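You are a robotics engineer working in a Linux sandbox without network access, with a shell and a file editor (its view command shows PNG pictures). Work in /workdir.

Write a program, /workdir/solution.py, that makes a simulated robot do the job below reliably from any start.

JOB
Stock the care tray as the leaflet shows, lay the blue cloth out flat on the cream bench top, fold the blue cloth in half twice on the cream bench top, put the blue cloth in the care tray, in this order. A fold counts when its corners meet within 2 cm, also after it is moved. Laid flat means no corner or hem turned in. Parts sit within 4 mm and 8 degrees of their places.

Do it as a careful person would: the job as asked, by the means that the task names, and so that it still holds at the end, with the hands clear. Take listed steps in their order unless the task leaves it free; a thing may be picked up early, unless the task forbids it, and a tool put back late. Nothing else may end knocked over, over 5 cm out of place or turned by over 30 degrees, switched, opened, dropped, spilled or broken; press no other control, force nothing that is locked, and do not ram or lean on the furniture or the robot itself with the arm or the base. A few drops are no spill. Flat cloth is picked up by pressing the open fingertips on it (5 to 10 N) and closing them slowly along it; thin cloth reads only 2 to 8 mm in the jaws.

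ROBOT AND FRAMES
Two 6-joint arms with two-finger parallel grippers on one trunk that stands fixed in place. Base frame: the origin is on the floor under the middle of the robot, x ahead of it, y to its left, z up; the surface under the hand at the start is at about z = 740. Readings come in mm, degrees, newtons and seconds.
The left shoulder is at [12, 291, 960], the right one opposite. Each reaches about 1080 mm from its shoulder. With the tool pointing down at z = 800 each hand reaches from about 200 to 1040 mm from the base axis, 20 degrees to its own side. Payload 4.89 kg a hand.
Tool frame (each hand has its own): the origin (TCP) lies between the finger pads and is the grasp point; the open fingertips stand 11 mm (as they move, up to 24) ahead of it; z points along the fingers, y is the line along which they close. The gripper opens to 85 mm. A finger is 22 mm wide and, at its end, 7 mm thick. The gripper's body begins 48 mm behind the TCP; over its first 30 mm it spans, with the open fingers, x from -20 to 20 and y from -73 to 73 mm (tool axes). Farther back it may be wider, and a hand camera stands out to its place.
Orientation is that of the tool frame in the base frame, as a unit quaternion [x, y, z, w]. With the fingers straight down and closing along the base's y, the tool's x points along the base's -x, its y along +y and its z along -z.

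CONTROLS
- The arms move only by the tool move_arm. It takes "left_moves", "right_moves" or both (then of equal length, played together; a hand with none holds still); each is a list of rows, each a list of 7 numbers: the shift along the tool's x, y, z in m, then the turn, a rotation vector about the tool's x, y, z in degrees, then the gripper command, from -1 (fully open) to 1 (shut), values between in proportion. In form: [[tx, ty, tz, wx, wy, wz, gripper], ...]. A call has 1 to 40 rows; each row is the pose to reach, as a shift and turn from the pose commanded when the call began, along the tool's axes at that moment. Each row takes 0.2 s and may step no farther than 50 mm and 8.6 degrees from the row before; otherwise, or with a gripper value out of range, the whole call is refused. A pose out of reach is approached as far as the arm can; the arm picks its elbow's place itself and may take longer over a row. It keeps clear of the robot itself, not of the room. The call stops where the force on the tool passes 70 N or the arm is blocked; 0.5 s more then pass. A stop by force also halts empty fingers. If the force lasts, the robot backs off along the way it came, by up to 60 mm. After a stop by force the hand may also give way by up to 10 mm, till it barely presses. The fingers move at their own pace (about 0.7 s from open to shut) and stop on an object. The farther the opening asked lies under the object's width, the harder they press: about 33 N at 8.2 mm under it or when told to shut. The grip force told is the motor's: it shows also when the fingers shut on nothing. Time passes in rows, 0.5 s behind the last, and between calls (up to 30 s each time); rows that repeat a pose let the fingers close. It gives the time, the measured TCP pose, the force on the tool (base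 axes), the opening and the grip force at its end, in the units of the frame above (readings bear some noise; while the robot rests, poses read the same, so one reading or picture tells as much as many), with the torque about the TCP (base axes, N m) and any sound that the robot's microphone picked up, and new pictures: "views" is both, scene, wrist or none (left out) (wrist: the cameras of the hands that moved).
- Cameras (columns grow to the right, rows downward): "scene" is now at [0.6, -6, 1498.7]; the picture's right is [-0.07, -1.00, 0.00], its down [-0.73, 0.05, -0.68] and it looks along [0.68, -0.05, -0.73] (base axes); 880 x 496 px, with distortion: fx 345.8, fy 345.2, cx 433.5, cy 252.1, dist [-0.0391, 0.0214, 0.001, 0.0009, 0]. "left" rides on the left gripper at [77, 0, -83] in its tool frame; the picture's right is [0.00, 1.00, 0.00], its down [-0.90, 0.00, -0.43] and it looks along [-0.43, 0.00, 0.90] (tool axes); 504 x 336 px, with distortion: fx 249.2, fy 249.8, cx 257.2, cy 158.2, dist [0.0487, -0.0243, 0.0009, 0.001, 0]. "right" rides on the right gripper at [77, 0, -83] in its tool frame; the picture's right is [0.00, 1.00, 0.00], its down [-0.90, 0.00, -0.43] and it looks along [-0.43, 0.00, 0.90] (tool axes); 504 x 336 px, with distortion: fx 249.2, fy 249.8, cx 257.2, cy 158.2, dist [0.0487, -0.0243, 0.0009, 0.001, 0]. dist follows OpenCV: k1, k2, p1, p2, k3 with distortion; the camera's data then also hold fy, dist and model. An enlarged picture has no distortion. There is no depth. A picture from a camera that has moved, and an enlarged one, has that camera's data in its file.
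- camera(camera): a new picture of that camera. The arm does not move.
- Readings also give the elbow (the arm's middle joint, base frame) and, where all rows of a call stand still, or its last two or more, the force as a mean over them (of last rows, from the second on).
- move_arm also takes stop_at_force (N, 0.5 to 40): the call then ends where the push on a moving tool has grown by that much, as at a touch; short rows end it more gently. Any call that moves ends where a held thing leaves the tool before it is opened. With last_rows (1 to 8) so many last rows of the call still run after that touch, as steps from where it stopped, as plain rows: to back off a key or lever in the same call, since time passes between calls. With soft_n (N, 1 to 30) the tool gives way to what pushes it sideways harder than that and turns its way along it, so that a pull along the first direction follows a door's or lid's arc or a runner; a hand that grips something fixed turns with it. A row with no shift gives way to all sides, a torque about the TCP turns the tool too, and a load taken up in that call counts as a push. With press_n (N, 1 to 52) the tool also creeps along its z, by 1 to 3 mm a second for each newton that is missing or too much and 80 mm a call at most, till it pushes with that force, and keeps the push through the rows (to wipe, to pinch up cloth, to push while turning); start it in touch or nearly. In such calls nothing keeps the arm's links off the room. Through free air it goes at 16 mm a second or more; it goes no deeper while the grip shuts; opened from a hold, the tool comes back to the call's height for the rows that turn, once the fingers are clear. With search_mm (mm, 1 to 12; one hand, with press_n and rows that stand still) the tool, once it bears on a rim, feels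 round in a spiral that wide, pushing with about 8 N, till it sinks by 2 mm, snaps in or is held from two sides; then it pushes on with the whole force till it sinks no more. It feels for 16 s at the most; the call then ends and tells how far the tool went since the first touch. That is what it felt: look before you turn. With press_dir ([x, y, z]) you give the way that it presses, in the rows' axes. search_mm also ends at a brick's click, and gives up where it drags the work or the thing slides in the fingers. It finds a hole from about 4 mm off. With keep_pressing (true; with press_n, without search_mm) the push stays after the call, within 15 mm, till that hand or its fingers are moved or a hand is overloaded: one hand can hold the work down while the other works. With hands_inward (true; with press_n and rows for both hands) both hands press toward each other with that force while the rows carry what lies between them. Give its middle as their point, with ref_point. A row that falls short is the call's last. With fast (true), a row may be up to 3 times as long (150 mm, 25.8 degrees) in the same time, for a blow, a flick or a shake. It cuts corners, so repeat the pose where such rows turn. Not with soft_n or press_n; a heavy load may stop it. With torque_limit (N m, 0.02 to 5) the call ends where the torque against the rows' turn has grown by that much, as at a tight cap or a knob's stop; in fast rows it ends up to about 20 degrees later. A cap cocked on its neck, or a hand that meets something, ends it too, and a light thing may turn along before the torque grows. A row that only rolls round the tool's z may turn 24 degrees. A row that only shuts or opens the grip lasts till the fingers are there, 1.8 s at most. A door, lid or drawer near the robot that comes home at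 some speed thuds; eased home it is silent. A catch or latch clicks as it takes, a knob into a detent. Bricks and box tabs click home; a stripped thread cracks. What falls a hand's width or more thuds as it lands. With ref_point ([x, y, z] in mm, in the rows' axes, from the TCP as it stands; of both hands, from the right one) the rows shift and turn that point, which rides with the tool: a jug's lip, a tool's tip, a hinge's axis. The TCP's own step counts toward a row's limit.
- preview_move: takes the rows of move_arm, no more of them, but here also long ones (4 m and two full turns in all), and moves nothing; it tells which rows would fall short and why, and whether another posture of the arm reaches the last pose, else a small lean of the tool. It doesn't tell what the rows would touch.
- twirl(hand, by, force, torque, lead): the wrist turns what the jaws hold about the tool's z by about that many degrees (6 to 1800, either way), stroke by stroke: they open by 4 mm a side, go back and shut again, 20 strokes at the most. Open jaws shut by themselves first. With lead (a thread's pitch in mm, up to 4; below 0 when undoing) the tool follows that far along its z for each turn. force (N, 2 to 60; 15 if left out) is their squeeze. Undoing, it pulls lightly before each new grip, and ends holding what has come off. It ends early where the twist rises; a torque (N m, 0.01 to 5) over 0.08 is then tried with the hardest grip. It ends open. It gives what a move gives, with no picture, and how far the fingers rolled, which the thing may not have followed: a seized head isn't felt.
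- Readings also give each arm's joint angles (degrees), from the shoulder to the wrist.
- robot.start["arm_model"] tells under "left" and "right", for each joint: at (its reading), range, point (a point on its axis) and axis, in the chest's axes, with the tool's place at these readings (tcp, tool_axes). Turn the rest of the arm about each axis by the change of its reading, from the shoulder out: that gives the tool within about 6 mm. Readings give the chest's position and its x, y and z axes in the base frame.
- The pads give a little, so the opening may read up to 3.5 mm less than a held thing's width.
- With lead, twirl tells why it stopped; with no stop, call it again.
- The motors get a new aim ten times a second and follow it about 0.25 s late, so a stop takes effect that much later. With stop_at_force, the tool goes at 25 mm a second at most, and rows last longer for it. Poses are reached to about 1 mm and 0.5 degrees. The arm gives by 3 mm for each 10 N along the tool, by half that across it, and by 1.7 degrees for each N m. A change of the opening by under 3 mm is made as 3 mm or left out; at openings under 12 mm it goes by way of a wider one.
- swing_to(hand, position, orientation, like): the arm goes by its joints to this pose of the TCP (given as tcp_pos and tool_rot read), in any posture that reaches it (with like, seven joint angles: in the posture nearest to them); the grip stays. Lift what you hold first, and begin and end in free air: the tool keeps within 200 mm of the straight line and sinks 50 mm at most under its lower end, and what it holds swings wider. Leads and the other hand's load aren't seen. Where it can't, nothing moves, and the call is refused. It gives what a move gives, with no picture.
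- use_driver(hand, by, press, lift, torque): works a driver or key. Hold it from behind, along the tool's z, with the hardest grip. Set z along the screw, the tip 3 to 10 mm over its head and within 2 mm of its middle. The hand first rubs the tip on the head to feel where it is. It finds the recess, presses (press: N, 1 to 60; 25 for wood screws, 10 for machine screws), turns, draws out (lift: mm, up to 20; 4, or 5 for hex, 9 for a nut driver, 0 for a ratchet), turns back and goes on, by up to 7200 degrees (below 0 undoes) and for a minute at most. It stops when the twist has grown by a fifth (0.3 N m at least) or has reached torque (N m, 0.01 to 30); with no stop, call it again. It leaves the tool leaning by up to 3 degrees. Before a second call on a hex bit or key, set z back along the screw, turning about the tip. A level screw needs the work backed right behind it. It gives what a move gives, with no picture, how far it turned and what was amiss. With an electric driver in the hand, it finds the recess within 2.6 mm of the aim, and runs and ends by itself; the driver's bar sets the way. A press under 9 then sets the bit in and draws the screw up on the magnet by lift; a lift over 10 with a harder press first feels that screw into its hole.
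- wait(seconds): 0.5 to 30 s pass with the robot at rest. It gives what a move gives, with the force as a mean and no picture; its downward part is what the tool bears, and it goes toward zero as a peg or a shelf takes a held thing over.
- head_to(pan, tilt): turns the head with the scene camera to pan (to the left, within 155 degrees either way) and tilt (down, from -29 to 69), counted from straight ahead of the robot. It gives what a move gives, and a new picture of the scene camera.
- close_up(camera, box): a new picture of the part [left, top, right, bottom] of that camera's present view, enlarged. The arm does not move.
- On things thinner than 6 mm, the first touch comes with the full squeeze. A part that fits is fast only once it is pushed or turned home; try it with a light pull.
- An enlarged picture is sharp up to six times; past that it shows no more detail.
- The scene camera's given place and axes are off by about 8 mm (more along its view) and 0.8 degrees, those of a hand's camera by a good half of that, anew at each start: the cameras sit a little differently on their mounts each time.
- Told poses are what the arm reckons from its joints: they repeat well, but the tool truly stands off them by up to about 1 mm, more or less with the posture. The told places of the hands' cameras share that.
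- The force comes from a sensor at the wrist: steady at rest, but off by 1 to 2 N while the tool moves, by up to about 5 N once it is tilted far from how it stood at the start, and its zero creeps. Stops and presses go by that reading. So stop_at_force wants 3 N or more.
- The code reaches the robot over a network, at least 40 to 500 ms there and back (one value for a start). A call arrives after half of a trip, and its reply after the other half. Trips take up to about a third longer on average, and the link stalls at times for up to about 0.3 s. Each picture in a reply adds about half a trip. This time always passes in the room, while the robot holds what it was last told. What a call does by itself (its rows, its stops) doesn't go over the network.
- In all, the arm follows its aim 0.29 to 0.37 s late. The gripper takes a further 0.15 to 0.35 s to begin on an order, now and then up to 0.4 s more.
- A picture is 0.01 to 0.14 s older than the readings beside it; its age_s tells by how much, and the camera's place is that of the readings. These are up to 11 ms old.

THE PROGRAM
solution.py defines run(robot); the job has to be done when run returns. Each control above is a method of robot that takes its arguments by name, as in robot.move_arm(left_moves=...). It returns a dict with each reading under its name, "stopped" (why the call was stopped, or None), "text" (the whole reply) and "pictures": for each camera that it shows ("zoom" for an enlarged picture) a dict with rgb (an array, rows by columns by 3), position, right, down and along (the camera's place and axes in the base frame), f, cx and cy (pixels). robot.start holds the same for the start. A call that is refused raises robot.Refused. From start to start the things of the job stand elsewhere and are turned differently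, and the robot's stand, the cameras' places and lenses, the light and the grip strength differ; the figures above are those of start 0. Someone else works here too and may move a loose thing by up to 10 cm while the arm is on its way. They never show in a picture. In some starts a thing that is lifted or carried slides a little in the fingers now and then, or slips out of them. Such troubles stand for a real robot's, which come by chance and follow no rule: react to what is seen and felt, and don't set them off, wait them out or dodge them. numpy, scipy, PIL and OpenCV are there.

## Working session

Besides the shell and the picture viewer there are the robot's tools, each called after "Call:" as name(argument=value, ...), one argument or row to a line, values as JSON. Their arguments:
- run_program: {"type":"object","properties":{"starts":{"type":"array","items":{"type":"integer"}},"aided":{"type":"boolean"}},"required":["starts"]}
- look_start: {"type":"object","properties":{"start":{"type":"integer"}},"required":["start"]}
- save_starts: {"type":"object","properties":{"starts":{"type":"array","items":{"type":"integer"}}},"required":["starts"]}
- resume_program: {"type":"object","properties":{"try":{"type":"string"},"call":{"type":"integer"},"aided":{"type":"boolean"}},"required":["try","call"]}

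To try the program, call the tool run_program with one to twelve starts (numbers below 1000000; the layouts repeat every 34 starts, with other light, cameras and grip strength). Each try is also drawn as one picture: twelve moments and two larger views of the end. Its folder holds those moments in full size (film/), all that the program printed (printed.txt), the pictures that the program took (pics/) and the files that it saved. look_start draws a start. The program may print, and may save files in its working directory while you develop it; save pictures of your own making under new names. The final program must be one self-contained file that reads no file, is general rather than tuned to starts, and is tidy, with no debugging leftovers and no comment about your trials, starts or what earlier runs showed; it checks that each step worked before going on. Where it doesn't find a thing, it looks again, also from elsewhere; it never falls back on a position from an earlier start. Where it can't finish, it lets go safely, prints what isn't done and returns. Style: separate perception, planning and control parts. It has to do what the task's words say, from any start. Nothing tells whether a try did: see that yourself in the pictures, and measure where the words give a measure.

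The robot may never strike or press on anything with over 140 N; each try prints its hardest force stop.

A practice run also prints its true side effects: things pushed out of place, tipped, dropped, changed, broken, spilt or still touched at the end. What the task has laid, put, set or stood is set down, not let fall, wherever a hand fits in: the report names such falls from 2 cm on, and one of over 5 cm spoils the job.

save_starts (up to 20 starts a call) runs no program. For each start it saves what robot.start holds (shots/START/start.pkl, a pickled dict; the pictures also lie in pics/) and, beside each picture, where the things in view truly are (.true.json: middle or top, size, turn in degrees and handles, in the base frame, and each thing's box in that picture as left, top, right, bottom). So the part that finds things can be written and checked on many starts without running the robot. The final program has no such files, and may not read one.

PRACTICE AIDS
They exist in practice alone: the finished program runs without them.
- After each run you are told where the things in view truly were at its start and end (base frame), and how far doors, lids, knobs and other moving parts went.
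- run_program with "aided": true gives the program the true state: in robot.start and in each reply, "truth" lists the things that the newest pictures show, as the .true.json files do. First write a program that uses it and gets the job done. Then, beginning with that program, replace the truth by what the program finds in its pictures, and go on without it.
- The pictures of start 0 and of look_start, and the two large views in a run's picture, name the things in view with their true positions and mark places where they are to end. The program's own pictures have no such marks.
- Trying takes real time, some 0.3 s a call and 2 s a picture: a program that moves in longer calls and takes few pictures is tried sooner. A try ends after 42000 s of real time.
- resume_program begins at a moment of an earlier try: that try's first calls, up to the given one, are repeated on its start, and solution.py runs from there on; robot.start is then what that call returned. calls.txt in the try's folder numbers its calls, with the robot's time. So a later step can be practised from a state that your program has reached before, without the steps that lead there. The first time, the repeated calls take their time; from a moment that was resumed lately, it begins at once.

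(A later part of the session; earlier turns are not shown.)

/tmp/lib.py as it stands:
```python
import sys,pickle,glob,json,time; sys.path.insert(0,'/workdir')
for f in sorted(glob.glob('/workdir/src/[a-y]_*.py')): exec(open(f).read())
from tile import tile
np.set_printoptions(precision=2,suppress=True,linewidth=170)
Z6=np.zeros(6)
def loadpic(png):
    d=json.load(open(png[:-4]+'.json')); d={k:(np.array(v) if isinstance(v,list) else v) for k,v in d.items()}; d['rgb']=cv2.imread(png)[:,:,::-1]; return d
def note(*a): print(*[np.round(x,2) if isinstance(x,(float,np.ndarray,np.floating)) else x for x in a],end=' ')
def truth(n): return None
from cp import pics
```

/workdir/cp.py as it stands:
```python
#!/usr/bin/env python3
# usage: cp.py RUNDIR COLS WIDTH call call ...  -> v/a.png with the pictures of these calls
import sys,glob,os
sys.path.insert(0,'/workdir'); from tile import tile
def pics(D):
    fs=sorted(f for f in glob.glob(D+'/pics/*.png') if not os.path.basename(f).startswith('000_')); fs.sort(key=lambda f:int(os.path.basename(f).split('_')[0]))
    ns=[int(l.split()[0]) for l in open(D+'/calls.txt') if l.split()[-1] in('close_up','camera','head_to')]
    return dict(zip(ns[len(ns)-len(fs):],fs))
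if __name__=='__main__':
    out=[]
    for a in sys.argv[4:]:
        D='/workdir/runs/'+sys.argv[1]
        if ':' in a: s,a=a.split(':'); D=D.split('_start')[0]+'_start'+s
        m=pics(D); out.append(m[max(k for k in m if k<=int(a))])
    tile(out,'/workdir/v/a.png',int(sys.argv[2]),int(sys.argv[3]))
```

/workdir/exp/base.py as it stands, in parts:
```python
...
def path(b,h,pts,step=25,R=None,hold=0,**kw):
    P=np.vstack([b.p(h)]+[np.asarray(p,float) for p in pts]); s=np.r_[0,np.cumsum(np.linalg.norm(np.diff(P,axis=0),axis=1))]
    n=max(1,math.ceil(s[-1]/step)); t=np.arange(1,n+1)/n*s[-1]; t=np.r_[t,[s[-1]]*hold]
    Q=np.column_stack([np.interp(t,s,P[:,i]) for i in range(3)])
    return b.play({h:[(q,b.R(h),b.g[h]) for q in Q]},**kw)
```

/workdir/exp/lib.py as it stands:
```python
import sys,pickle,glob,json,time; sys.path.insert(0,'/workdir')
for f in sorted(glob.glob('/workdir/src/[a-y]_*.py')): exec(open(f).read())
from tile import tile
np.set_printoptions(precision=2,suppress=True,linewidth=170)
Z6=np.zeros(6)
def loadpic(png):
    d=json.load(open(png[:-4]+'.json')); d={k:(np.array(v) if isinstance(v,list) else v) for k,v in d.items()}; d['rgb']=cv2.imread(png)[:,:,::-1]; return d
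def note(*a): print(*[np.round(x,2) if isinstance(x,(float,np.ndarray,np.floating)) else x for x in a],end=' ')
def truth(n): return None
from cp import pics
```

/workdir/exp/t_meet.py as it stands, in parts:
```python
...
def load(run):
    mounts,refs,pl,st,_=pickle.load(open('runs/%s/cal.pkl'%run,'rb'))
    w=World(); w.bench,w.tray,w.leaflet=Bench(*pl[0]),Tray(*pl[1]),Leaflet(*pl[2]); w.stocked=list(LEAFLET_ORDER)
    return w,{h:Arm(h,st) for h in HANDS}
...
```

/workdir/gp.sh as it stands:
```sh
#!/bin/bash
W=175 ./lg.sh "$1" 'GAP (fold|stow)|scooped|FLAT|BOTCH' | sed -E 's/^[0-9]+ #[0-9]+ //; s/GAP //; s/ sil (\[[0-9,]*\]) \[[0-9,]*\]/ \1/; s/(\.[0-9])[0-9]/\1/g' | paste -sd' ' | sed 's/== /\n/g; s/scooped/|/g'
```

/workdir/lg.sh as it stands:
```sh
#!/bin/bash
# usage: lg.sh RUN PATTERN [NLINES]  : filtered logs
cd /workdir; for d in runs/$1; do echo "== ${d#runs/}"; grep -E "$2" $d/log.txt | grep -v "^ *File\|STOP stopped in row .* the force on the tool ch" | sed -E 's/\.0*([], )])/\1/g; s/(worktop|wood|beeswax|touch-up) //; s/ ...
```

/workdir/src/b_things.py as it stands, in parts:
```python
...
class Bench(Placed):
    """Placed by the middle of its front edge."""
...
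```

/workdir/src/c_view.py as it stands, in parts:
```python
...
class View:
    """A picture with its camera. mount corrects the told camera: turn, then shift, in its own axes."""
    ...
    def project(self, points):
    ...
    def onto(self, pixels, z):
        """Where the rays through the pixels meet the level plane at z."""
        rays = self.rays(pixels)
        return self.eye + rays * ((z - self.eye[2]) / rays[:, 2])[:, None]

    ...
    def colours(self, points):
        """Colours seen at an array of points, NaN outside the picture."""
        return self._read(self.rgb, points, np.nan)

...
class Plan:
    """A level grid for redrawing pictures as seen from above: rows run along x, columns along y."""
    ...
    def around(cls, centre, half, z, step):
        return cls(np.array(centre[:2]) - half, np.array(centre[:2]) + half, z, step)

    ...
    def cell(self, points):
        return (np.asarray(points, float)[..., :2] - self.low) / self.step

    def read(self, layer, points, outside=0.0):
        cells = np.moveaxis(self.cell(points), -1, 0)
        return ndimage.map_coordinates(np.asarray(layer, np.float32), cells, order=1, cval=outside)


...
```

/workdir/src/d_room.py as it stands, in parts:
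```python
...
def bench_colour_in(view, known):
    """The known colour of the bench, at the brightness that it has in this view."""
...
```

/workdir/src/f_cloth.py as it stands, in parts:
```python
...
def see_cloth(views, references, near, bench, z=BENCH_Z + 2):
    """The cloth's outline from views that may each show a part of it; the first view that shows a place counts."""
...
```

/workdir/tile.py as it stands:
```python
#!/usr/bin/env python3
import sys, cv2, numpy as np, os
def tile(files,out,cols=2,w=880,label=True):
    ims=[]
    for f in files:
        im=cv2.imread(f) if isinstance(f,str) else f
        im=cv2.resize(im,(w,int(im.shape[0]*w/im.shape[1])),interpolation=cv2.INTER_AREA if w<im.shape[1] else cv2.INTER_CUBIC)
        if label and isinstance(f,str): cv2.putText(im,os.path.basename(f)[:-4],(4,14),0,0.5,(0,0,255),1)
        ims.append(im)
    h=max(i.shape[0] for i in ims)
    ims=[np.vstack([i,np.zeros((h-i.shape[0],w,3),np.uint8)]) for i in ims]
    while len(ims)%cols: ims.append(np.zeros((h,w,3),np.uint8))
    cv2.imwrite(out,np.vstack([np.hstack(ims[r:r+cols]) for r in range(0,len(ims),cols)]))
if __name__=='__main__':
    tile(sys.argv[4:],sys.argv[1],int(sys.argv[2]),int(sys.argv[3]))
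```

Call:
run_program(
  starts=[78,79,80,81,82,84,85,86,87,88,89,90],
  aided=true,
)

```text
start 78: the program ran to its end; ended at 852 s after 479 calls; force stops 0; side effects: none; picture: runs/086_start78/film.png
truly, at the start (base frame, mm): care tray middle [647.0, -115.0, 760.0], turned -86.0 degrees; worktop oil bottle middle [798.0, -370.0, 793.0], turned -179.0 degrees; wood soap bottle middle [849.0, -128.0, 789.0], turned 134.0 degrees; beeswax jar middle [635.0, -391.0, 766.0], turned -161.0 degrees; touch-up stick middle [869.0, -188.0, 775.0], turned -147.0 degrees; touch-up pen middle [809.0, -35.0, 776.0], turned -96.0 degrees; blue cloth middle [681.0, 215.0, 757.0], its own corners [[636.0, 325.0, 741.0], [649.0, 232.0, 746.0], [786.0, 138.0, 741.0], [610.0, 160.0, 741.0]], 25% lying open; cream bench top top [880.0, 50.0, 740.0], turned -90.0 degrees; care tray top [644.0, -70.0, 746.0], turned -86.0 degrees
truly, at the end (base frame, mm): care tray middle [647.0, -115.0, 760.0], turned -86.0 degrees; worktop oil bottle middle [733.0, -215.0, 799.0], turned -91.0 degrees; wood soap bottle middle [681.0, -218.0, 795.0], turned -86.0 degrees; beeswax jar middle [622.0, -222.0, 772.0], turned -86.0 degrees; touch-up stick middle [566.0, -201.0, 781.0], turned -177.0 degrees; touch-up pen middle [570.0, -252.0, 782.0], turned -76.0 degrees; blue cloth middle [637.0, -67.0, 749.0], its own corners [[575.0, -146.0, 757.0], [574.0, -143.0, 749.0], [574.0, -145.0, 747.0], [575.0, -142.0, 756.0]], 27% lying open; cream bench top top [880.0, 50.0, 740.0], turned -90.0 degrees; care tray top [644.0, -70.0, 746.0], turned -86.0 degrees
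Done: the tray is stocked, and the cloth lies folded in it.

start 79: the program ran to its end; ended at 1468 s after 780 calls; force stops 0; side effects: none; picture: runs/086_start79/film.png
truly, at the start (base frame, mm): care tray middle [659.0, -94.0, 760.0], turned -96.0 degrees; worktop oil bottle middle [834.0, -221.0, 793.0], turned -55.0 degrees; wood soap bottle middle [807.0, -334.0, 789.0], turned -137.0 degrees; beeswax jar middle [538.0, -399.0, 766.0], turned 176.0 degrees; touch-up stick middle [729.0, -362.0, 775.0], turned -84.0 degrees; touch-up pen middle [827.0, -46.0, 776.0], turned -66.0 degrees; blue cloth middle [629.0, 257.0, 757.0], its own corners [[615.0, 381.0, 741.0], [617.0, 282.0, 741.0], [711.0, 143.0, 741.0], [670.0, 288.0, 743.0]], 24% lying open; cream bench top top [880.0, 100.0, 740.0], turned -90.0 degrees; care tray top [663.0, -48.0, 746.0], turned -96.0 degrees; care kit leaflet middle [1006.0, -108.0, 873.0], turned -88.0 degrees
truly, at the end (base frame, mm): care tray middle [659.0, -94.0, 760.0], turned -96.0 degrees; worktop oil bottle middle [726.0, -206.0, 799.0], turned -96.0 degrees; wood soap bottle middle [674.0, -200.0, 795.0], turned -96.0 degrees; beeswax jar middle [617.0, -195.0, 772.0], turned -96.0 degrees; touch-up stick middle [564.0, -164.0, 781.0], turned -104.0 degrees; touch-up pen middle [559.0, -214.0, 782.0], turned -56.0 degrees; blue cloth middle [653.0, -47.0, 749.0], its own corners [[572.0, -104.0, 751.0], [582.0, -110.0, 756.0], [581.0, -115.0, 751.0], [577.0, -105.0, 754.0]], 27% lying open; cream bench top top [880.0, 100.0, 740.0], turned -90.0 degrees; care tray top [663.0, -48.0, 746.0], turned -96.0 degrees
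Done: the tray is stocked, and the cloth lies folded in it.

start 80: the program ran to its end; ended at 803 s after 478 calls; force stops 0; side effects: none; picture: runs/086_start80/film.png
truly, at the start (base frame, mm): care tray middle [716.0, -210.0, 760.0], turned -100.0 degrees; worktop oil bottle middle [566.0, -492.0, 793.0], turned 49.0 degrees; wood soap bottle middle [714.0, -458.0, 789.0], turned -42.0 degrees; beeswax jar middle [818.0, -490.0, 766.0], turned 66.0 degrees; touch-up stick middle [884.0, -255.0, 775.0], turned 49.0 degrees; touch-up pen middle [889.0, -192.0, 776.0], turned -90.0 degrees; blue cloth middle [691.0, 133.0, 760.0], its own corners [[640.0, 230.0, 745.0], [685.0, 139.0, 741.0], [811.0, 82.0, 741.0], [640.0, 160.0, 781.0]], 19% lying open; cream bench top top [930.0, -50.0, 740.0], turned -90.0 degrees; care tray top [724.0, -165.0, 746.0], turned -100.0 degrees
truly, at the end (base frame, mm): care tray middle [716.0, -210.0, 760.0], turned -100.0 degrees; worktop oil bottle middle [775.0, -327.0, 799.0], turned -99.0 degrees; wood soap bottle middle [723.0, -318.0, 795.0], turned -101.0 degrees; beeswax jar middle [667.0, -308.0, 772.0], turned -100.0 degrees; touch-up stick middle [617.0, -273.0, 781.0], turned -2.0 degrees; touch-up pen middle [608.0, -325.0, 782.0], turned -70.0 degrees; blue cloth middle [720.0, -165.0, 750.0], its own corners [[638.0, -220.0, 754.0], [644.0, -225.0, 754.0], [642.0, -222.0, 754.0], [644.0, -219.0, 747.0]], 26% lying open; cream bench top top [930.0, -50.0, 740.0], turned -90.0 degrees; care tray top [724.0, -165.0, 746.0], turned -100.0 degrees
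Done: the tray is stocked, and the cloth lies folded in it.

start 81: the program ran to its end; ended at 1207 s after 684 calls; force stops 0; side effects: none; picture: runs/086_start81/film.png
truly, at the start (base frame, mm): care tray middle [709.0, -177.0, 760.0], turned -90.0 degrees; worktop oil bottle middle [970.0, -208.0, 793.0], turned -32.0 degrees; wood soap bottle middle [912.0, -358.0, 789.0], turned 169.0 degrees; beeswax jar middle [664.0, -490.0, 766.0], turned -114.0 degrees; touch-up stick middle [894.0, -156.0, 775.0], turned 111.0 degrees; touch-up pen middle [868.0, -28.0, 776.0], turned -86.0 degrees; blue cloth middle [813.0, 200.0, 758.0], its own corners [[817.0, 321.0, 741.0], [808.0, 217.0, 741.0], [904.0, 99.0, 749.0], [750.0, 234.0, 741.0]], 26% lying open; cream bench top top [980.0, 0.0, 740.0], turned -90.0 degrees; care tray top [709.0, -131.0, 746.0], turned -90.0 degrees
truly, at the end (base frame, mm): care tray middle [709.0, -177.0, 760.0], turned -90.0 degrees; worktop oil bottle middle [787.0, -281.0, 799.0], turned -88.0 degrees; wood soap bottle middle [735.0, -282.0, 795.0], turned -90.0 degrees; beeswax jar middle [678.0, -282.0, 772.0], turned -90.0 degrees; touch-up stick middle [622.0, -257.0, 781.0], turned 71.0 degrees; touch-up pen middle [622.0, -307.0, 782.0], turned -65.0 degrees; blue cloth middle [702.0, -124.0, 749.0], its own corners [[633.0, -196.0, 753.0], [634.0, -200.0, 747.0], [640.0, -197.0, 754.0], [645.0, -205.0, 750.0]], 26% lying open; cream bench top top [980.0, 0.0, 740.0], turned -90.0 degrees; care tray top [709.0, -131.0, 746.0], turned -90.0 degrees
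Done: the tray is stocked, and the cloth lies folded in it.

start 82: the program ran to its end; ended at 1164 s after 595 calls; force stops 0; side effects: none; picture: runs/086_start82/film.png
truly, at the start (base frame, mm): care tray middle [663.0, -263.0, 760.0], turned -96.0 degrees; worktop oil bottle middle [872.0, -542.0, 793.0], turned 33.0 degrees; wood soap bottle middle [858.0, -295.0, 789.0], turned -65.0 degrees; beeswax jar middle [880.0, -377.0, 766.0], turned -159.0 degrees; touch-up stick middle [883.0, -167.0, 775.0], turned 80.0 degrees; touch-up pen middle [844.0, -133.0, 776.0], turned -64.0 degrees; blue cloth middle [760.0, 69.0, 760.0], its own corners [[729.0, 180.0, 741.0], [771.0, 81.0, 741.0], [855.0, -23.0, 741.0], [703.0, 84.0, 775.0]], 20% lying open; cream bench top top [880.0, -100.0, 740.0], turned -90.0 degrees; care tray top [668.0, -217.0, 746.0], turned -96.0 degrees; care kit leaflet middle [1111.0, -224.0, 873.0], turned -97.0 degrees
truly, at the end (base frame, mm): care tray middle [663.0, -263.0, 760.0], turned -96.0 degrees; worktop oil bottle middle [730.0, -376.0, 799.0], turned -96.0 degrees; wood soap bottle middle [678.0, -370.0, 795.0], turned -96.0 degrees; beeswax jar middle [621.0, -364.0, 772.0], turned -96.0 degrees; touch-up stick middle [567.0, -333.0, 781.0], turned 59.0 degrees; touch-up pen middle [562.0, -384.0, 782.0], turned -44.0 degrees; blue cloth middle [662.0, -218.0, 749.0], its own corners [[586.0, -286.0, 750.0], [584.0, -279.0, 752.0], [585.0, -281.0, 749.0], [590.0, -278.0, 760.0]], 26% lying open; cream bench top top [880.0, -100.0, 740.0], turned -90.0 degrees; care tray top [668.0, -217.0, 746.0], turned -96.0 degrees
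Done: the tray is stocked, and the cloth lies folded in it.

start 84: the program ran to its end; ended at 735 s after 481 calls; force stops 0; side effects: none; picture: runs/086_start84/film.png
truly, at the start (base frame, mm): care tray middle [685.0, -122.0, 760.0], turned -93.0 degrees; worktop oil bottle middle [910.0, -195.0, 793.0], turned 123.0 degrees; wood soap bottle middle [608.0, -414.0, 789.0], turned -29.0 degrees; beeswax jar middle [851.0, -407.0, 766.0], turned 21.0 degrees; touch-up stick middle [952.0, -28.0, 775.0], turned -70.0 degrees; touch-up pen middle [884.0, -6.0, 776.0], turned -95.0 degrees; blue cloth middle [736.0, 265.0, 758.0], its own corners [[758.0, 384.0, 743.0], [738.0, 289.0, 741.0], [772.0, 123.0, 741.0], [650.0, 301.0, 741.0]], 29% lying open; cream bench top top [930.0, 50.0, 740.0], turned -90.0 degrees; care tray top [688.0, -77.0, 746.0], turned -93.0 degrees
truly, at the end (base frame, mm): care tray middle [685.0, -122.0, 760.0], turned -93.0 degrees; worktop oil bottle middle [757.0, -231.0, 799.0], turned -92.0 degrees; wood soap bottle middle [706.0, -228.0, 795.0], turned -93.0 degrees; beeswax jar middle [649.0, -225.0, 772.0], turned -92.0 degrees; touch-up stick middle [593.0, -197.0, 781.0], turned -100.0 degrees; touch-up pen middle [590.0, -249.0, 782.0], turned -176.0 degrees; blue cloth middle [681.0, -78.0, 749.0], its own corners [[606.0, -147.0, 747.0], [608.0, -134.0, 759.0], [611.0, -149.0, 750.0], [612.0, -144.0, 749.0]], 26% lying open; cream bench top top [930.0, 50.0, 740.0], turned -90.0 degrees; care tray top [688.0, -77.0, 746.0], turned -93.0 degrees
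Done: the tray is stocked, and the cloth lies folded in it.

start 85: the program ran to its end; ended at 2247 s after 1063 calls; force stops 0; side effects: none; picture: runs/086_start85/film.png
truly, at the start (base frame, mm): care tray middle [711.0, -68.0, 760.0], turned -96.0 degrees; worktop oil bottle middle [886.0, -84.0, 793.0], turned 92.0 degrees; wood soap bottle middle [936.0, -363.0, 789.0], turned -163.0 degrees; beeswax jar middle [611.0, -400.0, 766.0], turned -79.0 degrees; touch-up stick middle [806.0, -286.0, 775.0], turned -104.0 degrees; touch-up pen middle [911.0, -40.0, 776.0], turned -90.0 degrees; blue cloth middle [773.0, 264.0, 757.0], its own corners [[754.0, 379.0, 741.0], [772.0, 283.0, 741.0], [868.0, 176.0, 741.0], [698.0, 277.0, 741.0]], 27% lying open; cream bench top top [930.0, 100.0, 740.0], turned -90.0 degrees; care tray top [715.0, -22.0, 746.0], turned -96.0 degrees
truly, at the end (base frame, mm): care tray middle [711.0, -68.0, 760.0], turned -96.0 degrees; worktop oil bottle middle [776.0, -180.0, 799.0], turned -95.0 degrees; wood soap bottle middle [725.0, -174.0, 795.0], turned -95.0 degrees; beeswax jar middle [668.0, -169.0, 772.0], turned -96.0 degrees; touch-up stick middle [615.0, -138.0, 781.0], turned -133.0 degrees; touch-up pen middle [610.0, -190.0, 782.0], turned -170.0 degrees; blue cloth middle [714.0, -24.0, 749.0], its own corners [[642.0, -77.0, 750.0], [658.0, -76.0, 750.0], [636.0, -86.0, 748.0], [637.0, -90.0, 747.0]], 26% lying open; cream bench top top [930.0, 100.0, 740.0], turned -90.0 degrees; care tray top [715.0, -22.0, 746.0], turned -96.0 degrees
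Beginning again with the cloth: it does not lie folded in the tray.
Done: the tray is stocked, and the cloth lies folded in it.

start 86: the program ran to its end; ended at 1073 s after 592 calls; force stops 0; side effects: none; picture: runs/086_start86/film.png
truly, at the start (base frame, mm): care tray middle [647.0, -68.0, 760.0], turned -85.0 degrees; worktop oil bottle middle [609.0, -445.0, 793.0], turned 5.0 degrees; wood soap bottle middle [810.0, -254.0, 789.0], turned 132.0 degrees; beeswax jar middle [861.0, -142.0, 766.0], turned -107.0 degrees; touch-up stick middle [934.0, 119.0, 775.0], turned 89.0 degrees; touch-up pen middle [806.0, 9.0, 776.0], turned -84.0 degrees; blue cloth middle [713.0, 307.0, 759.0], its own corners [[680.0, 427.0, 745.0], [694.0, 323.0, 741.0], [824.0, 249.0, 741.0], [650.0, 310.0, 770.0]], 20% lying open; cream bench top top [880.0, 100.0, 740.0], turned -90.0 degrees; care tray top [643.0, -23.0, 746.0], turned -85.0 degrees
truly, at the end (base frame, mm): care tray middle [647.0, -68.0, 760.0], turned -85.0 degrees; worktop oil bottle middle [734.0, -167.0, 799.0], turned -83.0 degrees; wood soap bottle middle [682.0, -171.0, 795.0], turned -85.0 degrees; beeswax jar middle [624.0, -176.0, 772.0], turned -86.0 degrees; touch-up stick middle [567.0, -154.0, 781.0], turned 58.0 degrees; touch-up pen middle [571.0, -207.0, 782.0], turned -64.0 degrees; blue cloth middle [636.0, -25.0, 749.0], its own corners [[567.0, -97.0, 751.0], [566.0, -94.0, 751.0], [572.0, -101.0, 755.0], [575.0, -93.0, 754.0]], 26% lying open; cream bench top top [880.0, 100.0, 740.0], turned -90.0 degrees; care tray top [643.0, -23.0, 746.0], turned -85.0 degrees
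Done: the tray is stocked, and the cloth lies folded in it.

start 87: the program ran to its end; ended at 693 s after 415 calls; force stops 0; side effects: none; picture: runs/086_start87/film.png
truly, at the start (base frame, mm): care tray middle [635.0, -97.0, 760.0], turned -97.0 degrees; worktop oil bottle middle [857.0, -147.0, 793.0], turned -96.0 degrees; wood soap bottle middle [631.0, -427.0, 789.0], turned 51.0 degrees; beeswax jar middle [868.0, -320.0, 766.0], turned 155.0 degrees; touch-up stick middle [764.0, -294.0, 775.0], turned 87.0 degrees; touch-up pen middle [815.0, -71.0, 776.0], turned -60.0 degrees; blue cloth middle [754.0, 250.0, 758.0], its own corners [[743.0, 372.0, 741.0], [746.0, 266.0, 741.0], [828.0, 121.0, 741.0], [688.0, 266.0, 747.0]], 21% lying open; cream bench top top [880.0, 50.0, 740.0], turned -90.0 degrees; care tray top [641.0, -52.0, 746.0], turned -97.0 degrees
truly, at the end (base frame, mm): care tray middle [635.0, -97.0, 760.0], turned -97.0 degrees; worktop oil bottle middle [699.0, -211.0, 799.0], turned -98.0 degrees; wood soap bottle middle [648.0, -204.0, 795.0], turned -97.0 degrees; beeswax jar middle [592.0, -197.0, 772.0], turned -97.0 degrees; touch-up stick middle [539.0, -164.0, 781.0], turned 48.0 degrees; touch-up pen middle [532.0, -216.0, 782.0], turned -40.0 degrees; blue cloth middle [636.0, -50.0, 749.0], its own corners [[561.0, -117.0, 749.0], [558.0, -115.0, 748.0], [560.0, -114.0, 747.0], [563.0, -117.0, 754.0]], 27% lying open; cream bench top top [880.0, 50.0, 740.0], turned -90.0 degrees; care tray top [641.0, -52.0, 746.0], turned -97.0 degrees
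Done: the tray is stocked, and the cloth lies folded in it.

start 88: the program ran to its end; ended at 739 s after 480 calls; force stops 0; side effects: none; picture: runs/086_start88/film.png
truly, at the start (base frame, mm): care tray middle [668.0, -93.0, 760.0], turned -86.0 degrees; worktop oil bottle middle [775.0, -347.0, 793.0], turned 77.0 degrees; wood soap bottle middle [661.0, -421.0, 789.0], turned -62.0 degrees; beeswax jar middle [866.0, -207.0, 766.0], turned -35.0 degrees; touch-up stick middle [926.0, -28.0, 775.0], turned 29.0 degrees; touch-up pen middle [842.0, -16.0, 776.0], turned -116.0 degrees; blue cloth middle [706.0, 282.0, 758.0], its own corners [[662.0, 395.0, 742.0], [666.0, 292.0, 741.0], [807.0, 206.0, 741.0], [695.0, 300.0, 788.0]], 20% lying open; cream bench top top [880.0, 100.0, 740.0], turned -90.0 degrees; care tray top [664.0, -47.0, 746.0], turned -86.0 degrees
truly, at the end (base frame, mm): care tray middle [668.0, -93.0, 760.0], turned -86.0 degrees; worktop oil bottle middle [754.0, -192.0, 799.0], turned -85.0 degrees; wood soap bottle middle [702.0, -194.0, 795.0], turned -87.0 degrees; beeswax jar middle [644.0, -199.0, 772.0], turned -86.0 degrees; touch-up stick middle [586.0, -177.0, 781.0], turned 19.0 degrees; touch-up pen middle [590.0, -229.0, 782.0], turned -96.0 degrees; blue cloth middle [661.0, -49.0, 749.0], its own corners [[598.0, -118.0, 759.0], [599.0, -125.0, 750.0], [596.0, -125.0, 747.0], [599.0, -125.0, 747.0]], 27% lying open; cream bench top top [880.0, 100.0, 740.0], turned -90.0 degrees; care tray top [664.0, -47.0, 746.0], turned -86.0 degrees
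Done: the tray is stocked, and the cloth lies folded in it.

start 89: the program ran to its end; ended at 943 s after 501 calls; force stops 0; side effects: none; picture: runs/086_start89/film.png
truly, at the start (base frame, mm): care tray middle [719.0, -208.0, 760.0], turned -88.0 degrees; worktop oil bottle middle [918.0, -223.0, 793.0], turned 65.0 degrees; wood soap bottle middle [923.0, -364.0, 789.0], turned 163.0 degrees; beeswax jar middle [881.0, -543.0, 766.0], turned -172.0 degrees; touch-up stick middle [947.0, -434.0, 775.0], turned -14.0 degrees; touch-up pen middle [878.0, -42.0, 776.0], turned -128.0 degrees; blue cloth middle [733.0, 95.0, 757.0], its own corners [[714.0, 196.0, 741.0], [712.0, 107.0, 741.0], [818.0, -15.0, 741.0], [658.0, 106.0, 741.0]], 27% lying open; cream bench top top [980.0, -50.0, 740.0], turned -90.0 degrees; care tray top [717.0, -162.0, 746.0], turned -88.0 degrees
truly, at the end (base frame, mm): care tray middle [719.0, -208.0, 760.0], turned -88.0 degrees; worktop oil bottle middle [801.0, -310.0, 799.0], turned -88.0 degrees; wood soap bottle middle [748.0, -312.0, 795.0], turned -88.0 degrees; beeswax jar middle [692.0, -315.0, 772.0], turned -87.0 degrees; touch-up stick middle [635.0, -290.0, 781.0], turned -33.0 degrees; touch-up pen middle [637.0, -342.0, 782.0], turned -98.0 degrees; blue cloth middle [714.0, -161.0, 749.0], its own corners [[648.0, -237.0, 750.0], [647.0, -234.0, 750.0], [645.0, -234.0, 749.0], [652.0, -231.0, 757.0]], 27% lying open; cream bench top top [980.0, -50.0, 740.0], turned -90.0 degrees; care tray top [717.0, -162.0, 746.0], turned -88.0 degrees
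Done: the tray is stocked, and the cloth lies folded in it.

start 90: the program ran to its end; ended at 900 s after 482 calls; force stops 0; side effects: none; picture: runs/086_start90/film.png
truly, at the start (base frame, mm): care tray middle [620.0, -55.0, 760.0], turned -92.0 degrees; worktop oil bottle middle [656.0, -374.0, 793.0], turned -167.0 degrees; wood soap bottle middle [616.0, -313.0, 789.0], turned -157.0 degrees; beeswax jar middle [785.0, -132.0, 766.0], turned 170.0 degrees; touch-up stick middle [877.0, -283.0, 775.0], turned 53.0 degrees; touch-up pen middle [837.0, 94.0, 776.0], turned -124.0 degrees; blue cloth middle [666.0, 302.0, 759.0], its own corners [[624.0, 400.0, 741.0], [667.0, 316.0, 742.0], [777.0, 214.0, 741.0], [610.0, 310.0, 741.0]], 24% lying open; cream bench top top [880.0, 100.0, 740.0], turned -90.0 degrees; care tray top [621.0, -9.0, 746.0], turned -92.0 degrees
truly, at the end (base frame, mm): care tray middle [620.0, -55.0, 760.0], turned -92.0 degrees; worktop oil bottle middle [695.0, -162.0, 799.0], turned -93.0 degrees; wood soap bottle middle [642.0, -160.0, 795.0], turned -92.0 degrees; beeswax jar middle [586.0, -158.0, 772.0], turned -91.0 degrees; touch-up stick middle [530.0, -131.0, 781.0], turned 23.0 degrees; touch-up pen middle [529.0, -183.0, 782.0], turned 146.0 degrees; blue cloth middle [616.0, -6.0, 750.0], its own corners [[553.0, -83.0, 749.0], [555.0, -78.0, 748.0], [545.0, -80.0, 749.0], [551.0, -76.0, 760.0]], 27% lying open; cream bench top top [880.0, 100.0, 740.0], turned -90.0 degrees; care tray top [621.0, -9.0, 746.0], turned -92.0 degrees
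Done: the tray is stocked, and the cloth lies folded in it.
```

```bash
cd /workdir; python3 exp/t_stages.py '086_*'; ./gp.sh '086_*'; W=150 ./lg.sh '086_*' 'ROLL|BUMP|LOST|SHORT|NOWAY|MEET|STOP|SOUND' | paste -sd' ' | sed 's/== /\n/g'; W=120 ./lg.sh 086_start78 'label|from|stroke' | head -5
```

```text
86/78 [12, 11, 12, 7, 5, 10] shf  -1,3     1,3    -1,0   clp  -2,4    -4,3    -4,-2  u-18 hang   0,-4    1,-2    1,0     0,0   v-66 end   0,2     1,3     1,-1 
86/79 [11, 12, 15, 10, 10, 14] shf   7,-9    3,-1    7,-4  clp   3,-10   1,-2    2,-5  u-19 hang  -1,0     1,-5    1,-3    2,-2  v-64 end   9,-11   5,-1   10,-6 
86/80 [11, 10, 11, 11, 9, 9] shf  -9,-2   -6,-5   -8,-2  clp  -9,-3   -6,-6   -9,-3  u-15 hang   2,-15   1,-6    2,-11   2,-6  v-72 end  -6,-1    0,-6   -2,-3 
86/81 [17, 16, 16, 14, 15, 15] shf   8,-2   -4,9     2,8   clp   5,-1   -5,9    -1,10  u-16 hang   1,-6    4,-13   1,-2    3,-6  v-66 end  11,-5   -1,4     6,3  
86/82 [15, 14, 25, 7, 8, 13] shf   2,-3    0,5     4,6   clp  -2,-2   -3,5    -2,5   u-15 hang   1,-7    1,-4    1,-4    2,-4  v-71 end   1,-5   -1,2     5,3  
86/84 [22, 21, 26, 17, 18, 17] shf   5,4    -1,0    -5,17  clp   4,4    -2,0    -8,14  u-17 hang   1,-7    2,-13   2,-7    0,2   v-70 end   6,3     5,-2    2,13 
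86/85 [51, 52, 52, 54, 54, 54] shf -22,27   -3,52  -13,15  clp   2,27   -4,54  -16,17  u-9 hang   4,-22   4,-22   6,-16   2,-3  v-62 end -27,31   -8,53   -9,20 
86/85 [22, 24, 24, 24, 21, 25] shf  -7,5    14,17   -4,19  clp  -7,5    13,16   -7,17  u-10 hang   3,-12   2,-9    7,-26   3,-5  v-66 end  -1,4    21,14    5,13 
86/86 [10, 10, 12, 9, 9, 10] shf   0,4     4,-5    8,1   clp  -1,4     1,-5    1,0   u-20 hang   0,0     0,1     1,-2    2,-1  v-64 end  -1,3     5,-4    8,4  
86/87 [7, 6, 9, 5, 6, 8] shf  -3,1    -1,0     0,0   clp  -4,0    -3,-1   -2,-1  u-13 hang   1,-11   1,-5    1,-7    2,-7  v-71 end  -2,-1    1,-3    3,-3 
86/88 [15, 15, 15, 13, 12, 14] shf  -6,1    -4,2    -6,7   clp  -5,1    -4,2    -8,7   u-12 hang   2,-13   1,-8    2,-8    2,-3  v-70 end  -3,0     0,0    -1,7  
86/89 [12, 12, 16, 5, 5, 11] shf   2,1     1,-2    5,3   clp  -1,1    -1,-2    1,3   u-18 hang   0,-6    1,-5    2,-6    3,-8  v-69 end   2,0     3,-3    7,3  
86/90 [14, 15, 19, 15, 14, 13] shf -13,-2   -5,-5  -11,2   clp  -9,-2   -4,-6  -11,1   u-12 hang   3,-19   0,-8    3,-14   1,-5  v-67 end -10,-2   -2,-5   -4,2  
[17.3 17.1 19.8 15.1 14.7 16.7] [22.3 22.4 25.4 18.9 18.8 19.3]

086_start78 FLAT | (30/40 0/40) fold ((6 [1,-4,5]) (4 [4,1,0])) [292,146,300,142] 8.0 | (0/46 10/40) fold 12 [2,1,3,0] [[-4,-2,2],[-2,1,11],[-1,-1,12]] [146,147,152,148] 2.3 | (-0/46 -0/40) stow 10 [2,1,3,0] [[-0,2,2],[1,3,9],[1,-1,10]] [149,146,149,145] 3.8 stow spread 5.5 229.1 -129.9 
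086_start79 FLAT | (30/40 0/40) fold ((21 [-12,-8,15]) (7 [-2,-2,6])) [296,146,297,145] 3.2 | (10/46 20/33) fold 12 [0,2,3,1] [[8,8,3],[1,3,3],[4,8,6]] [147,147,153,146] 3.8 | (10/46 10/40) stow 14 [0,2,3,1] [[9,-11,0],[5,-1,3],[10,-6,5]] [144,147,152,154] 6.3 stow spread 15.3 219.4 -141.3 
086_start80 FLAT | (0/40 10/26) fold ((14 [6,-6,11]) (5 [-0,1,5])) [291,139,301,145] 5.0 | (-10/33 -0/26) fold 11 [3,0,1,2] [[2,-9,6],[5,-5,8],[3,-7,8]] [145,147,150,146] 5.3 | (-20/33 0/26) stow 9 [3,0,1,2] [[-6,-1,7],[0,-6,7],[-2,-3,7]] [146,150,150,156] 4.1 stow spread 8.7 215.5 -144.7 
086_start81 FLAT | (0/33 10/26) fold ((10 [3,-9,3]) (10 [-6,-5,6])) [290,146,301,141] 7.3 | (-0/26 10/26) fold 17 [1,0,2,3] [[-10,-3,4],[-8,3,6],[3,8,6]] [154,147,148,150] 6.4 | (-0/26 10/26) stow 15 [1,3,0,2] [[11,-5,3],[-1,4,6],[6,3,7]] [143,147,149,157] 5.4 stow spread 15.1 225.2 -131.5 
086_start82 FLAT | (0/46 0/40) fold ((8 [0,-5,6]) (11 [4,1,10])) [297,145,298,144] 6.6 | (-10/40 0/40) fold 15 [2,0,1,3] [[3,3,3],[-5,-0,4],[-6,5,13]] [146,147,152,150] 2.5 | (-10/40 -0/40) stow 13 [2,0,1,3] [[1,-5,1],[-1,2,3],[5,3,11]] [146,149,150,146] 2.1 stow spread 7.6 219.2 -140.5 
086_start84 FLAT | (10/46 10/26) fold ((10 [-6,-6,5]) (3 [-3,-1,1])) [291,144,301,144] 2.1 | (-0/33 10/26) fold 22 [0,3,2,1] [[-5,5,2],[0,-1,5],[-17,-6,13]] [155,143,149,147] 7.5 | (-0/33 -0/26) stow 18 [0,3,2,1] [[6,3,2],[5,-2,3],[2,13,12]] [145,150,148,148] 3.6 stow spread 15.6 222 -137.5 
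086_start85 FLAT | (20/40 10/26) fold ((32 [-12,-26,14]) (16 [-13,-6,7])) [297,139,295,145] 7.8 | (-0/40 10/26) fold 52 [0,1,2,3] [[-51,-7,3],[-26,-24,6],[-14,-15,11]] [147,153,155,154] 9.7 | (0/40 0/26) stow 55 [0,2,1,3] [[-27,31,4],[-8,53,10],[-9,20,18]] [148,151,174,164] 21.2 stow spread 35.9 219.2 -138.6 BOTCHED it does not lie folded in the tray FLAT | (20/40 10/26) fold ((11 [8,-5,5]) (19 [-12,8,12])) [293,147,298,143] 5.5 | (-0/40 10/26) fold 23 [2,3,0,1] [[5,7,0],[-14,4,3],[-5,22,3]] [147,151,151,145] 3.3 | (0/40 0/26) stow 25 [3,2,0,1] [[-1,4,1],[5,13,3],[21,14,3]] [145,149,147,153] 3.6 stow spread 4.7 219.2 -141.4 
086_start86 FLAT | (40/40 10/40) fold ((4 [-2,3,1]) (8 [7,-1,4])) [297,143,295,141] 9.9 | (10/52 10/40) fold 10 [0,1,2,3] [[-4,-1,0],[4,5,3],[-3,7,3]] [148,148,150,148] 2.1 | (10/46 10/40) stow 10 [0,1,3,2] [[-1,3,0],[8,4,3],[5,-4,4]] [147,149,151,151] 3.6 stow spread 10.5 230.1 -133.2 
086_start87 FLAT | (30/52 0/40) fold ((5 [4,-1,3]) (8 [1,4,7])) [293,146,298,145] 4.1 | (10/46 20/33) fold 7 [2,1,0,3] [[-0,-4,1],[1,-2,2],[1,-0,7]] [147,148,151,145] 4.1 | (-0/52 -0/40) stow 8 [2,1,0,3] [[-2,-1,1],[1,-3,2],[3,-3,7]] [147,148,148,150] 2.2 stow spread 4.9 217.9 -139.2 
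086_start88 FLAT | (30/40 0/40) fold ((7 [5,-2,5]) (8 [-2,4,7])) [290,143,301,142] 9.5 | (10/46 20/33) fold 16 [2,3,1,0] [[1,5,0],[-0,2,3],[-6,-0,13]] [154,149,151,147] 4.2 | (0/52 0/40) stow 14 [2,3,1,0] [[3,0,0],[3,0,3],[2,7,12]] [149,150,145,149] 2.0 stow spread 6.5 229.3 -130.6 
086_start89 FLAT | (0/33 10/26) fold ((11 [-4,-3,10]) (15 [0,2,15])) [292,143,298,147] 5.4 | (-10/26 10/26) fold 12 [2,1,0,3] [[-2,1,1],[1,-0,2],[-3,5,11]] [146,148,151,146] 1.8 | (-10/26 0/26) stow 11 [2,0,1,3] [[3,-3,1],[2,-0,1],[7,3,8]] [145,148,149,148] 2.6 stow spread 8.1 227.6 -132.1 
086_start90 FLAT | (30/52 -0/40) fold ((14 [14,3,1]) (11 [-7,-0,9])) [292,142,298,143] 4.6 | (10/46 20/33) fold 15 [1,0,2,3] [[6,-5,1],[2,-14,1],[-1,-11,10]] [147,149,152,148] 7.4 | (10/52 10/40) stow 13 [1,0,2,3] [[-2,-5,1],[-10,-2,1],[-4,2,12]] [146,150,148,152] 3.7 stow spread 12.8 223.1 -132.0

086_start78 102 #72 ROLL oil bottle carry -4.00 
086_start79 294 #218    STOP stopped in row 4 (right hand): the held thing left the tool; the commanded pose is now the measured one 
086_start80 136 #113 BUMP jar since 112 [7,-85,0] 3.00 340 #248 LOST (1.90 0.70) 534 #337    NOWAY right [709.4,376.7,814.4] [400,-520,1060] 
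086_start81 387 #262    STOP stopped in row 2 (left hand): the held thing left the tool; the commanded pose is now the measured one 
086_start82 
086_start84 79 #68    STOP stopped in row 4 (right hand): the held thing left the tool; the commanded pose is now the measured one 79 #68 LOST 30.8 578 #398    MEET now ((12 14 24) (13 13 24) (19 14 23)) (([810,87,786] [0,0,-1] -69) ([581,204,774] [-0,-0,-1] -4)) ((14.6 56.6 0 58.5 115.2 90.2 -54. 578 #398    MEET goal ((1 13 24) (4 14 24) (10 13 23)) (([812,87,815] [0,0,-1] -69) ([582,204,815] [0,-0,-1] -4)) ((14.6 56.6 0 58.5 115.2 90.2 -54.7) 578 #398    SHORT {'left': '[-1.1,0.3,-29.2]', 'right': '[-1.1,-0.1,-41.3]'} (right hand out of reach, approached as far as the arm can: row 1 (row 1: 
086_start85 161 #113 BUMP jar since 112 [-9,-45,0] -2.00 161 #114 BUMP jar since 113 [-5,-29,0] -2.00 161 #115 BUMP jar since 114 [-2,-11,0] -1.00 202 #145    STOP stopped in row 7 (right hand): the held thing left the tool; the commanded pose is now the measured one 202 #145 ROLL jar carry 6.84 202 #145 LOST 39.1 1547 #747    STOP stopped in row 3 (left hand): the held thing left the tool; the commanded pose is now the measured one 1582 #760    NOWAY right [577.3,396.5,811.7] [400,-520,1060] 
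086_start86 
086_start87 
086_start88 480 #348    NOWAY right [397.9,-519.2,1058.6] [532.8,307.5,814] 
086_start89 
086_start90 159 #113 BUMP jar since 112 [-18,-58,0] 2.00 237 #161 BUMP jar since 160 [0,0,0] -24.0
== 086_start78
74 #52   from 184 92 10.2
74 #52 label 92 91.0
109 #79   from 202.1 63 0.09
112 #82   from 272.8 42 5.99
```

```bash
cd /workdir && cat exp/t_corner.py; W=140 ./lg.sh 086_start85 'TRAIL|SPREAD|SMOOTH|FLAT|FACT|SCRAPE|BOTCH|RECOVER|down \[\[|at \[\[|clasped|CLASP' | cut -c1-150 | sed -E 's/^[0-9]+ //' | awk '{ if ($2=="TRAIL"||$2=="SPREAD") printf "%s %s; ",$1,$2; else print }'
```

```text
import sys,re; sys.path.insert(0,'/workdir/exp')
from lib import *
def cases(globs,tag='stow'):
    for g in globs:
      for D in sorted(glob.glob('/workdir/runs/'+g)):
        try: mounts,refs,pl,st,_=pickle.load(open(D+'/cal.pkl','rb')); L=open(D+'/log.txt').read().split('\n')
        except Exception: continue
        P=pics(D)
        for i,l in enumerate(L):
            m=re.search(r'#(\d+) GAP %s (\d+) '%tag,l)
            if not m: continue
            n=int(m[1]); t=[x for x in L[:i] if 'TRUE' in x][-1]; C=np.array(eval(t[t.index('[['):]))
            cam=P[n-1].split('_')[-1][:-4] if n-1 in P else None
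            if cam not in HANDS or n not in P: continue
            v=View(loadpic(P[n]),cam,mounts[cam]); w=View(loadpic(P[n-1]),cam,mounts[cam])
            yield D.split('/')[-1].replace('_start','/'),int(m[2]),C,v,w,refs[cam]
if __name__=='__main__':
    out=[]
    for name,gap,C,v,w,ref in cases(sys.argv[2:],sys.argv[1]):
        z=C[:,2].min()+3
        plan=Plan.around(C.mean(0),45,z,0.4); im=np.nan_to_num(v.colours(plan.points))
        g=im[...,2]; b=im[...,2]>im[...,0]*1.3; m=np.median(g[b]); im=np.ascontiguousarray(np.dstack([((g/m-1)*330+150).clip(0,255)]*3).astype(np.uint8))
        for c in C:
            q=plan.cell(v.onto(v.project(c),z)[0]); cv2.circle(im,(int(q[1]),int(q[0])),2,(0,0,255),-1)
        cv2.putText(im,'%s %d'%(name,gap),(3,16),0,0.55,(0,200,0),2); out.append((gap,im[:225,:225]))
    out=[o[1] for o in sorted(out,key=lambda o:-o[0])]
    while len(out)%7: out.append(out[0]*0)
    cv2.imwrite('/workdir/v/a.png',np.vstack([np.hstack(out[i:i+7]) for i in range(0,len(out),7)])); print(len(out))
== 086_start85
#248 TRAIL; #259 SPREAD; #279 SPREAD; #293 FACT 0.92 0.90 sides [264,277,272,271] skew 50.6 blunt [2,4,-7,20]
#293 SMOOTH -217.4 (1 0) 51.3
#309 FACT 0.97 0.95 sides [275,282,276,274] skew 50.6 blunt [5,-0,-8,26]
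#309 SMOOTH -126.8 (0 3) 21.6
#322 FACT 0.98 0.96 sides [286,290,278,274] skew 36.5 blunt [4,2,-6,23]
#322 SMOOTH -40.9 (2 3) 19.0
#335 FACT 0.99 0.97 sides [286,290,282,276] skew 32.8 blunt [4,2,-2,20]
#335 SMOOTH -221.7 (1 0) 51.7
#351 FACT 0.99 0.96 sides [284,288,278,271] skew 44.7 blunt [4,2,-3,26]
#351 SCRAPE 26.2 (191.3 179.3 167.3 155.3) (True True)
#362 FACT 0.98 0.96 sides [283,290,274,269] skew 46.5 blunt [5,3,-1,22]
#373 FACT 0.83 0.83 sides [236,289,242,285] skew 13.9 blunt [2,2,-1,5]
#384 FACT 1 0.98 sides [286,287,296,284] skew 20.3 blunt [4,2,-2,4]
#384 SMOOTH -179 (1 0) 20.1
#397 FACT 1.01 0.99 sides [284,286,295,291] skew 17.4 blunt [3,2,-1,3]
#397 SMOOTH -2.43 (2 3) 19.0
#410 FACT 1.01 0.98 sides [285,287,295,289] skew 20.3 blunt [2,3,-1,4]
#410 SMOOTH -88.8 (3 0) 19.0
#423 FACT 1.01 0.98 sides [287,290,292,289] skew 18.1 blunt [4,3,-1,3]
#423 SMOOTH -269.2 (2 1) 19.0
#436 FACT 0.99 0.96 sides [288,291,284,290] skew 21.8 blunt [4,3,2,3]
#436 FLAT
#447 FACT 1.01 0.98 sides [288,288,294,288] skew 21 blunt [4,2,-1,4]
#458 FACT 1 0.98 sides [285,288,282,284] skew 25.3 blunt [5,3,-1,11]
#458 CLASP 35.9 [[-7,337],[-15,52],[270,62],[274,350]] true [[-16,48,-6],[-7,334,-16],[270,348,14],[273,60,1]]
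#466 clasped ((8.10 2.05) (1.60 5.12)) [[-12,47,11],[-13,331,9],[270,349,13],[273,60,1]]
#471 down [[248,58,23],[258,327,25],[270,348,14],[274,60,1]]
#477 at [[262,55,8],[258,322,28],[270,348,14],[275,61,1]]
#505 CLASP 19.9 [[-18,179],[-17,39],[279,31],[277,170]] true [[-27,52,-4],[242,50,17],[276,30,9],[-16,34,-5]]
#513 clasped ((7.60 2.33) (2.10 5.26)) [[-27,57,19],[235,54,17],[269,33,9],[-17,36,14]]
#518 down [[249,55,40],[252,50,4],[277,36,4],[251,35,30]]
#524 at [[302,58,1],[251,51,4],[276,34,7],[288,43,12]]
#549 CLASP 7.60 [[-19,198],[-18,53],[126,42],[131,193]] true [[-5,38,-0],[-10,90,3],[-26,65,-11],[-19,54,9]]
#557 clasped ((6.90 6.76) (3.70 5.63)) [[-5,39,7],[-9,93,11],[-3,66,6],[-21,56,17]]
#569 BOTCHED it does not lie folded in the tray
#572 TRAIL; #584 TRAIL; #595 SPREAD; #609 SPREAD; #624 SPREAD; #624 SPREAD; #638 SPREAD; #653 TRAIL; #664 SPREAD; #680 SPREAD; #694 FACT 0.80 0.78 sides [267,252,277,232] skew -58.4 blunt [6,-4,-1,2]
#694 SPREAD; #694 SPREAD; #712 FACT 0.84 0.82 sides [276,286,231,269] skew 26 blunt [-2,-0,-1,-1]
#712 SPREAD; #723 FACT 0.79 0.78 sides [275,282,238,272] skew 41.7 blunt [-2,-1,-3,-2]
#723 SPREAD; #723 SPREAD; #742 FACT 0.87 0.85 sides [250,275,275,282] skew 26.3 blunt [1,4,-4,-1]
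#742 SCRAPE 3.72 () ()
#742 SPREAD; #753 FACT 0.83 0.80 sides [283,243,273,278] skew -41.7 blunt [-1,-2,10,-3]
#753 SCRAPE 10.2 (191.2 179.2 167.2 155.2) (True True)
#767 FACT 0.86 0.84 sides [253,288,287,248] skew -47.2 blunt [5,-1,1,-0]
#778 FACT 0.80 0.80 sides [244,289,253,248] skew -18.6 blunt [2,-4,1,7]
#789 FACT 0.91 0.88 sides [278,286,288,252] skew -37.7 blunt [6,-5,1,-1]
#789 SMOOTH -179.6 (2 1) 19.0
#802 FACT 0.92 0.89 sides [278,286,285,254] skew -26.1 blunt [12,-6,1,1]
#802 SMOOTH 89.1 (3 2) 19.0
#815 FACT 0.94 0.91 sides [279,292,289,255] skew -30.1 blunt [9,-5,2,1]
#815 SMOOTH 85.7 (3 2) 19.0
#828 FACT 0.93 0.91 sides [279,291,289,253] skew -28.2 blunt [9,-5,3,1]
#828 SMOOTH -186.2 (2 1) 19.0
#841 FACT 0.93 0.89 sides [277,280,287,258] skew -24.3 blunt [12,-3,4,-0]
#841 SCRAPE 11.7 (191.2 179.2 167.2 155.2) (True True)
#852 FACT 0.91 0.89 sides [262,286,288,258] skew -52.2 blunt [38,-7,3,-0]
#863 FACT 0.83 0.82 sides [237,290,244,279] skew -17.5 blunt [-3,-2,3,8]
#874 FACT 1 0.97 sides [286,289,289,286] skew -22.5 blunt [6,-4,4,-0]
#874 SMOOTH -180 (2 1) 19.0
#887 FACT 1.01 0.98 sides [287,294,289,289] skew -17.7 blunt [8,-4,4,-1]
#887 SMOOTH -0.82 (3 0) 19.7
#903 FACT 1.01 0.98 sides [291,292,289,289] skew -16.3 blunt [6,-3,3,-1]
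#903 SMOOTH 87.8 (3 2) 19.0
#916 FACT 1.02 0.99 sides [292,293,289,288] skew -16.4 blunt [6,-4,3,-1]
#916 SMOOTH -93.1 (1 0) 24.5
#929 FACT 1.01 0.98 sides [291,293,289,286] skew -14.8 blunt [6,-4,4,-1]
#929 FLAT
#940 FACT 0.99 0.97 sides [285,289,288,285] skew -23.7 blunt [6,-4,3,1]
#954 FACT 1 0.95 sides [279,293,290,282] skew -24.7 blunt [10,-5,3,-0]
#954 CLASP 30.9 [[-19,318],[-5,37],[273,21],[271,315]] true [[270,23,12],[-6,37,-14],[-19,320,-3],[274,318,1]]
#962 clasped ((2.10 6.03) (1.60 4.97)) [[270,24,12],[-15,39,13],[-17,317,18],[272,318,1]]
#967 down [[277,26,14],[256,25,26],[260,310,33],[271,318,1]]
#973 at [[280,26,13],[268,33,25],[280,313,6],[272,317,1]]
#998 CLASP 14.9 [[-16,180],[-18,41],[272,27],[288,168]] true [[-19,40,7],[-9,56,23],[273,24,3],[279,33,1]]
#1006 clasped ((2.30 2.27) (2.30 4.21)) [[-5,40,8],[-3,62,7],[271,29,3],[276,37,1]]
#1011 down [[252,31,13],[255,54,11],[273,31,2],[277,37,1]]
#1017 at [[257,33,4],[266,51,4],[271,29,1],[276,36,1]]
#1042 CLASP 7.60 [[-15,181],[-16,40],[133,41],[126,189]] true [[-14,51,1],[4,50,4],[-16,38,-3],[-9,33,-5]]
#1050 clasped ((4.40 3.61) (3.20 6.64)) [[-17,53,17],[3,52,7],[-17,41,15],[-10,36,11]]
```

```bash
cd /workdir && python3 - <<'E'
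import sys; sys.path.insert(0,'exp')
from lib import *
import re
def sheet(specs,half=175,step=0.8,cols=3):
    out=[]
    for D,n in specs:
        D='runs/'+D; mounts,refs,pl,st,_=pickle.load(open(D+'/cal.pkl','rb')); P=pics(D); L=open(D+'/log.txt').read().split('\n')
        t=[x for x in L if '#%d TRUE'%n in x][0]; C=np.array(eval(t[t.index('[['):])); cam=P[n-1].split('_')[-1][:-4]
        v=View(loadpic(P[n]),cam,mounts[cam]); o=see_cloth([v],[bench_colour_in(v,refs[cam])],v.onto(v.size/2,742)[0],Bench(*pl[0]))
        plan=Plan.around(o.centre,half,742,step); im=np.nan_to_num(v.colours(plan.points)); g=im[...,2]; b=im[...,2]>im[...,0]*1.3; m=np.median(g[b])
        im=np.ascontiguousarray(np.dstack([((g/m-1)*330+150).clip(0,255)]*3).astype(np.uint8))
        for c in C:
            q=plan.cell(v.onto(v.project(c),742)[0]); cv2.circle(im,(int(q[1]),int(q[0])),2,(0,0,255),-1)
        im=np.ascontiguousarray(im[::-1,::-1][:436,:436]); cv2.putText(im,'%s %d'%(D[-2:],n),(3,16),0,0.55,(0,200,0),2); out.append(im)
    cv2.imwrite('v/a.png',np.vstack([np.hstack(out[i:i+cols]) for i in range(0,len(out),cols)]))
sheet([('086_start85',n) for n in (436,477,505,929,973,1017)])
E
```

```text
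(no output)
```

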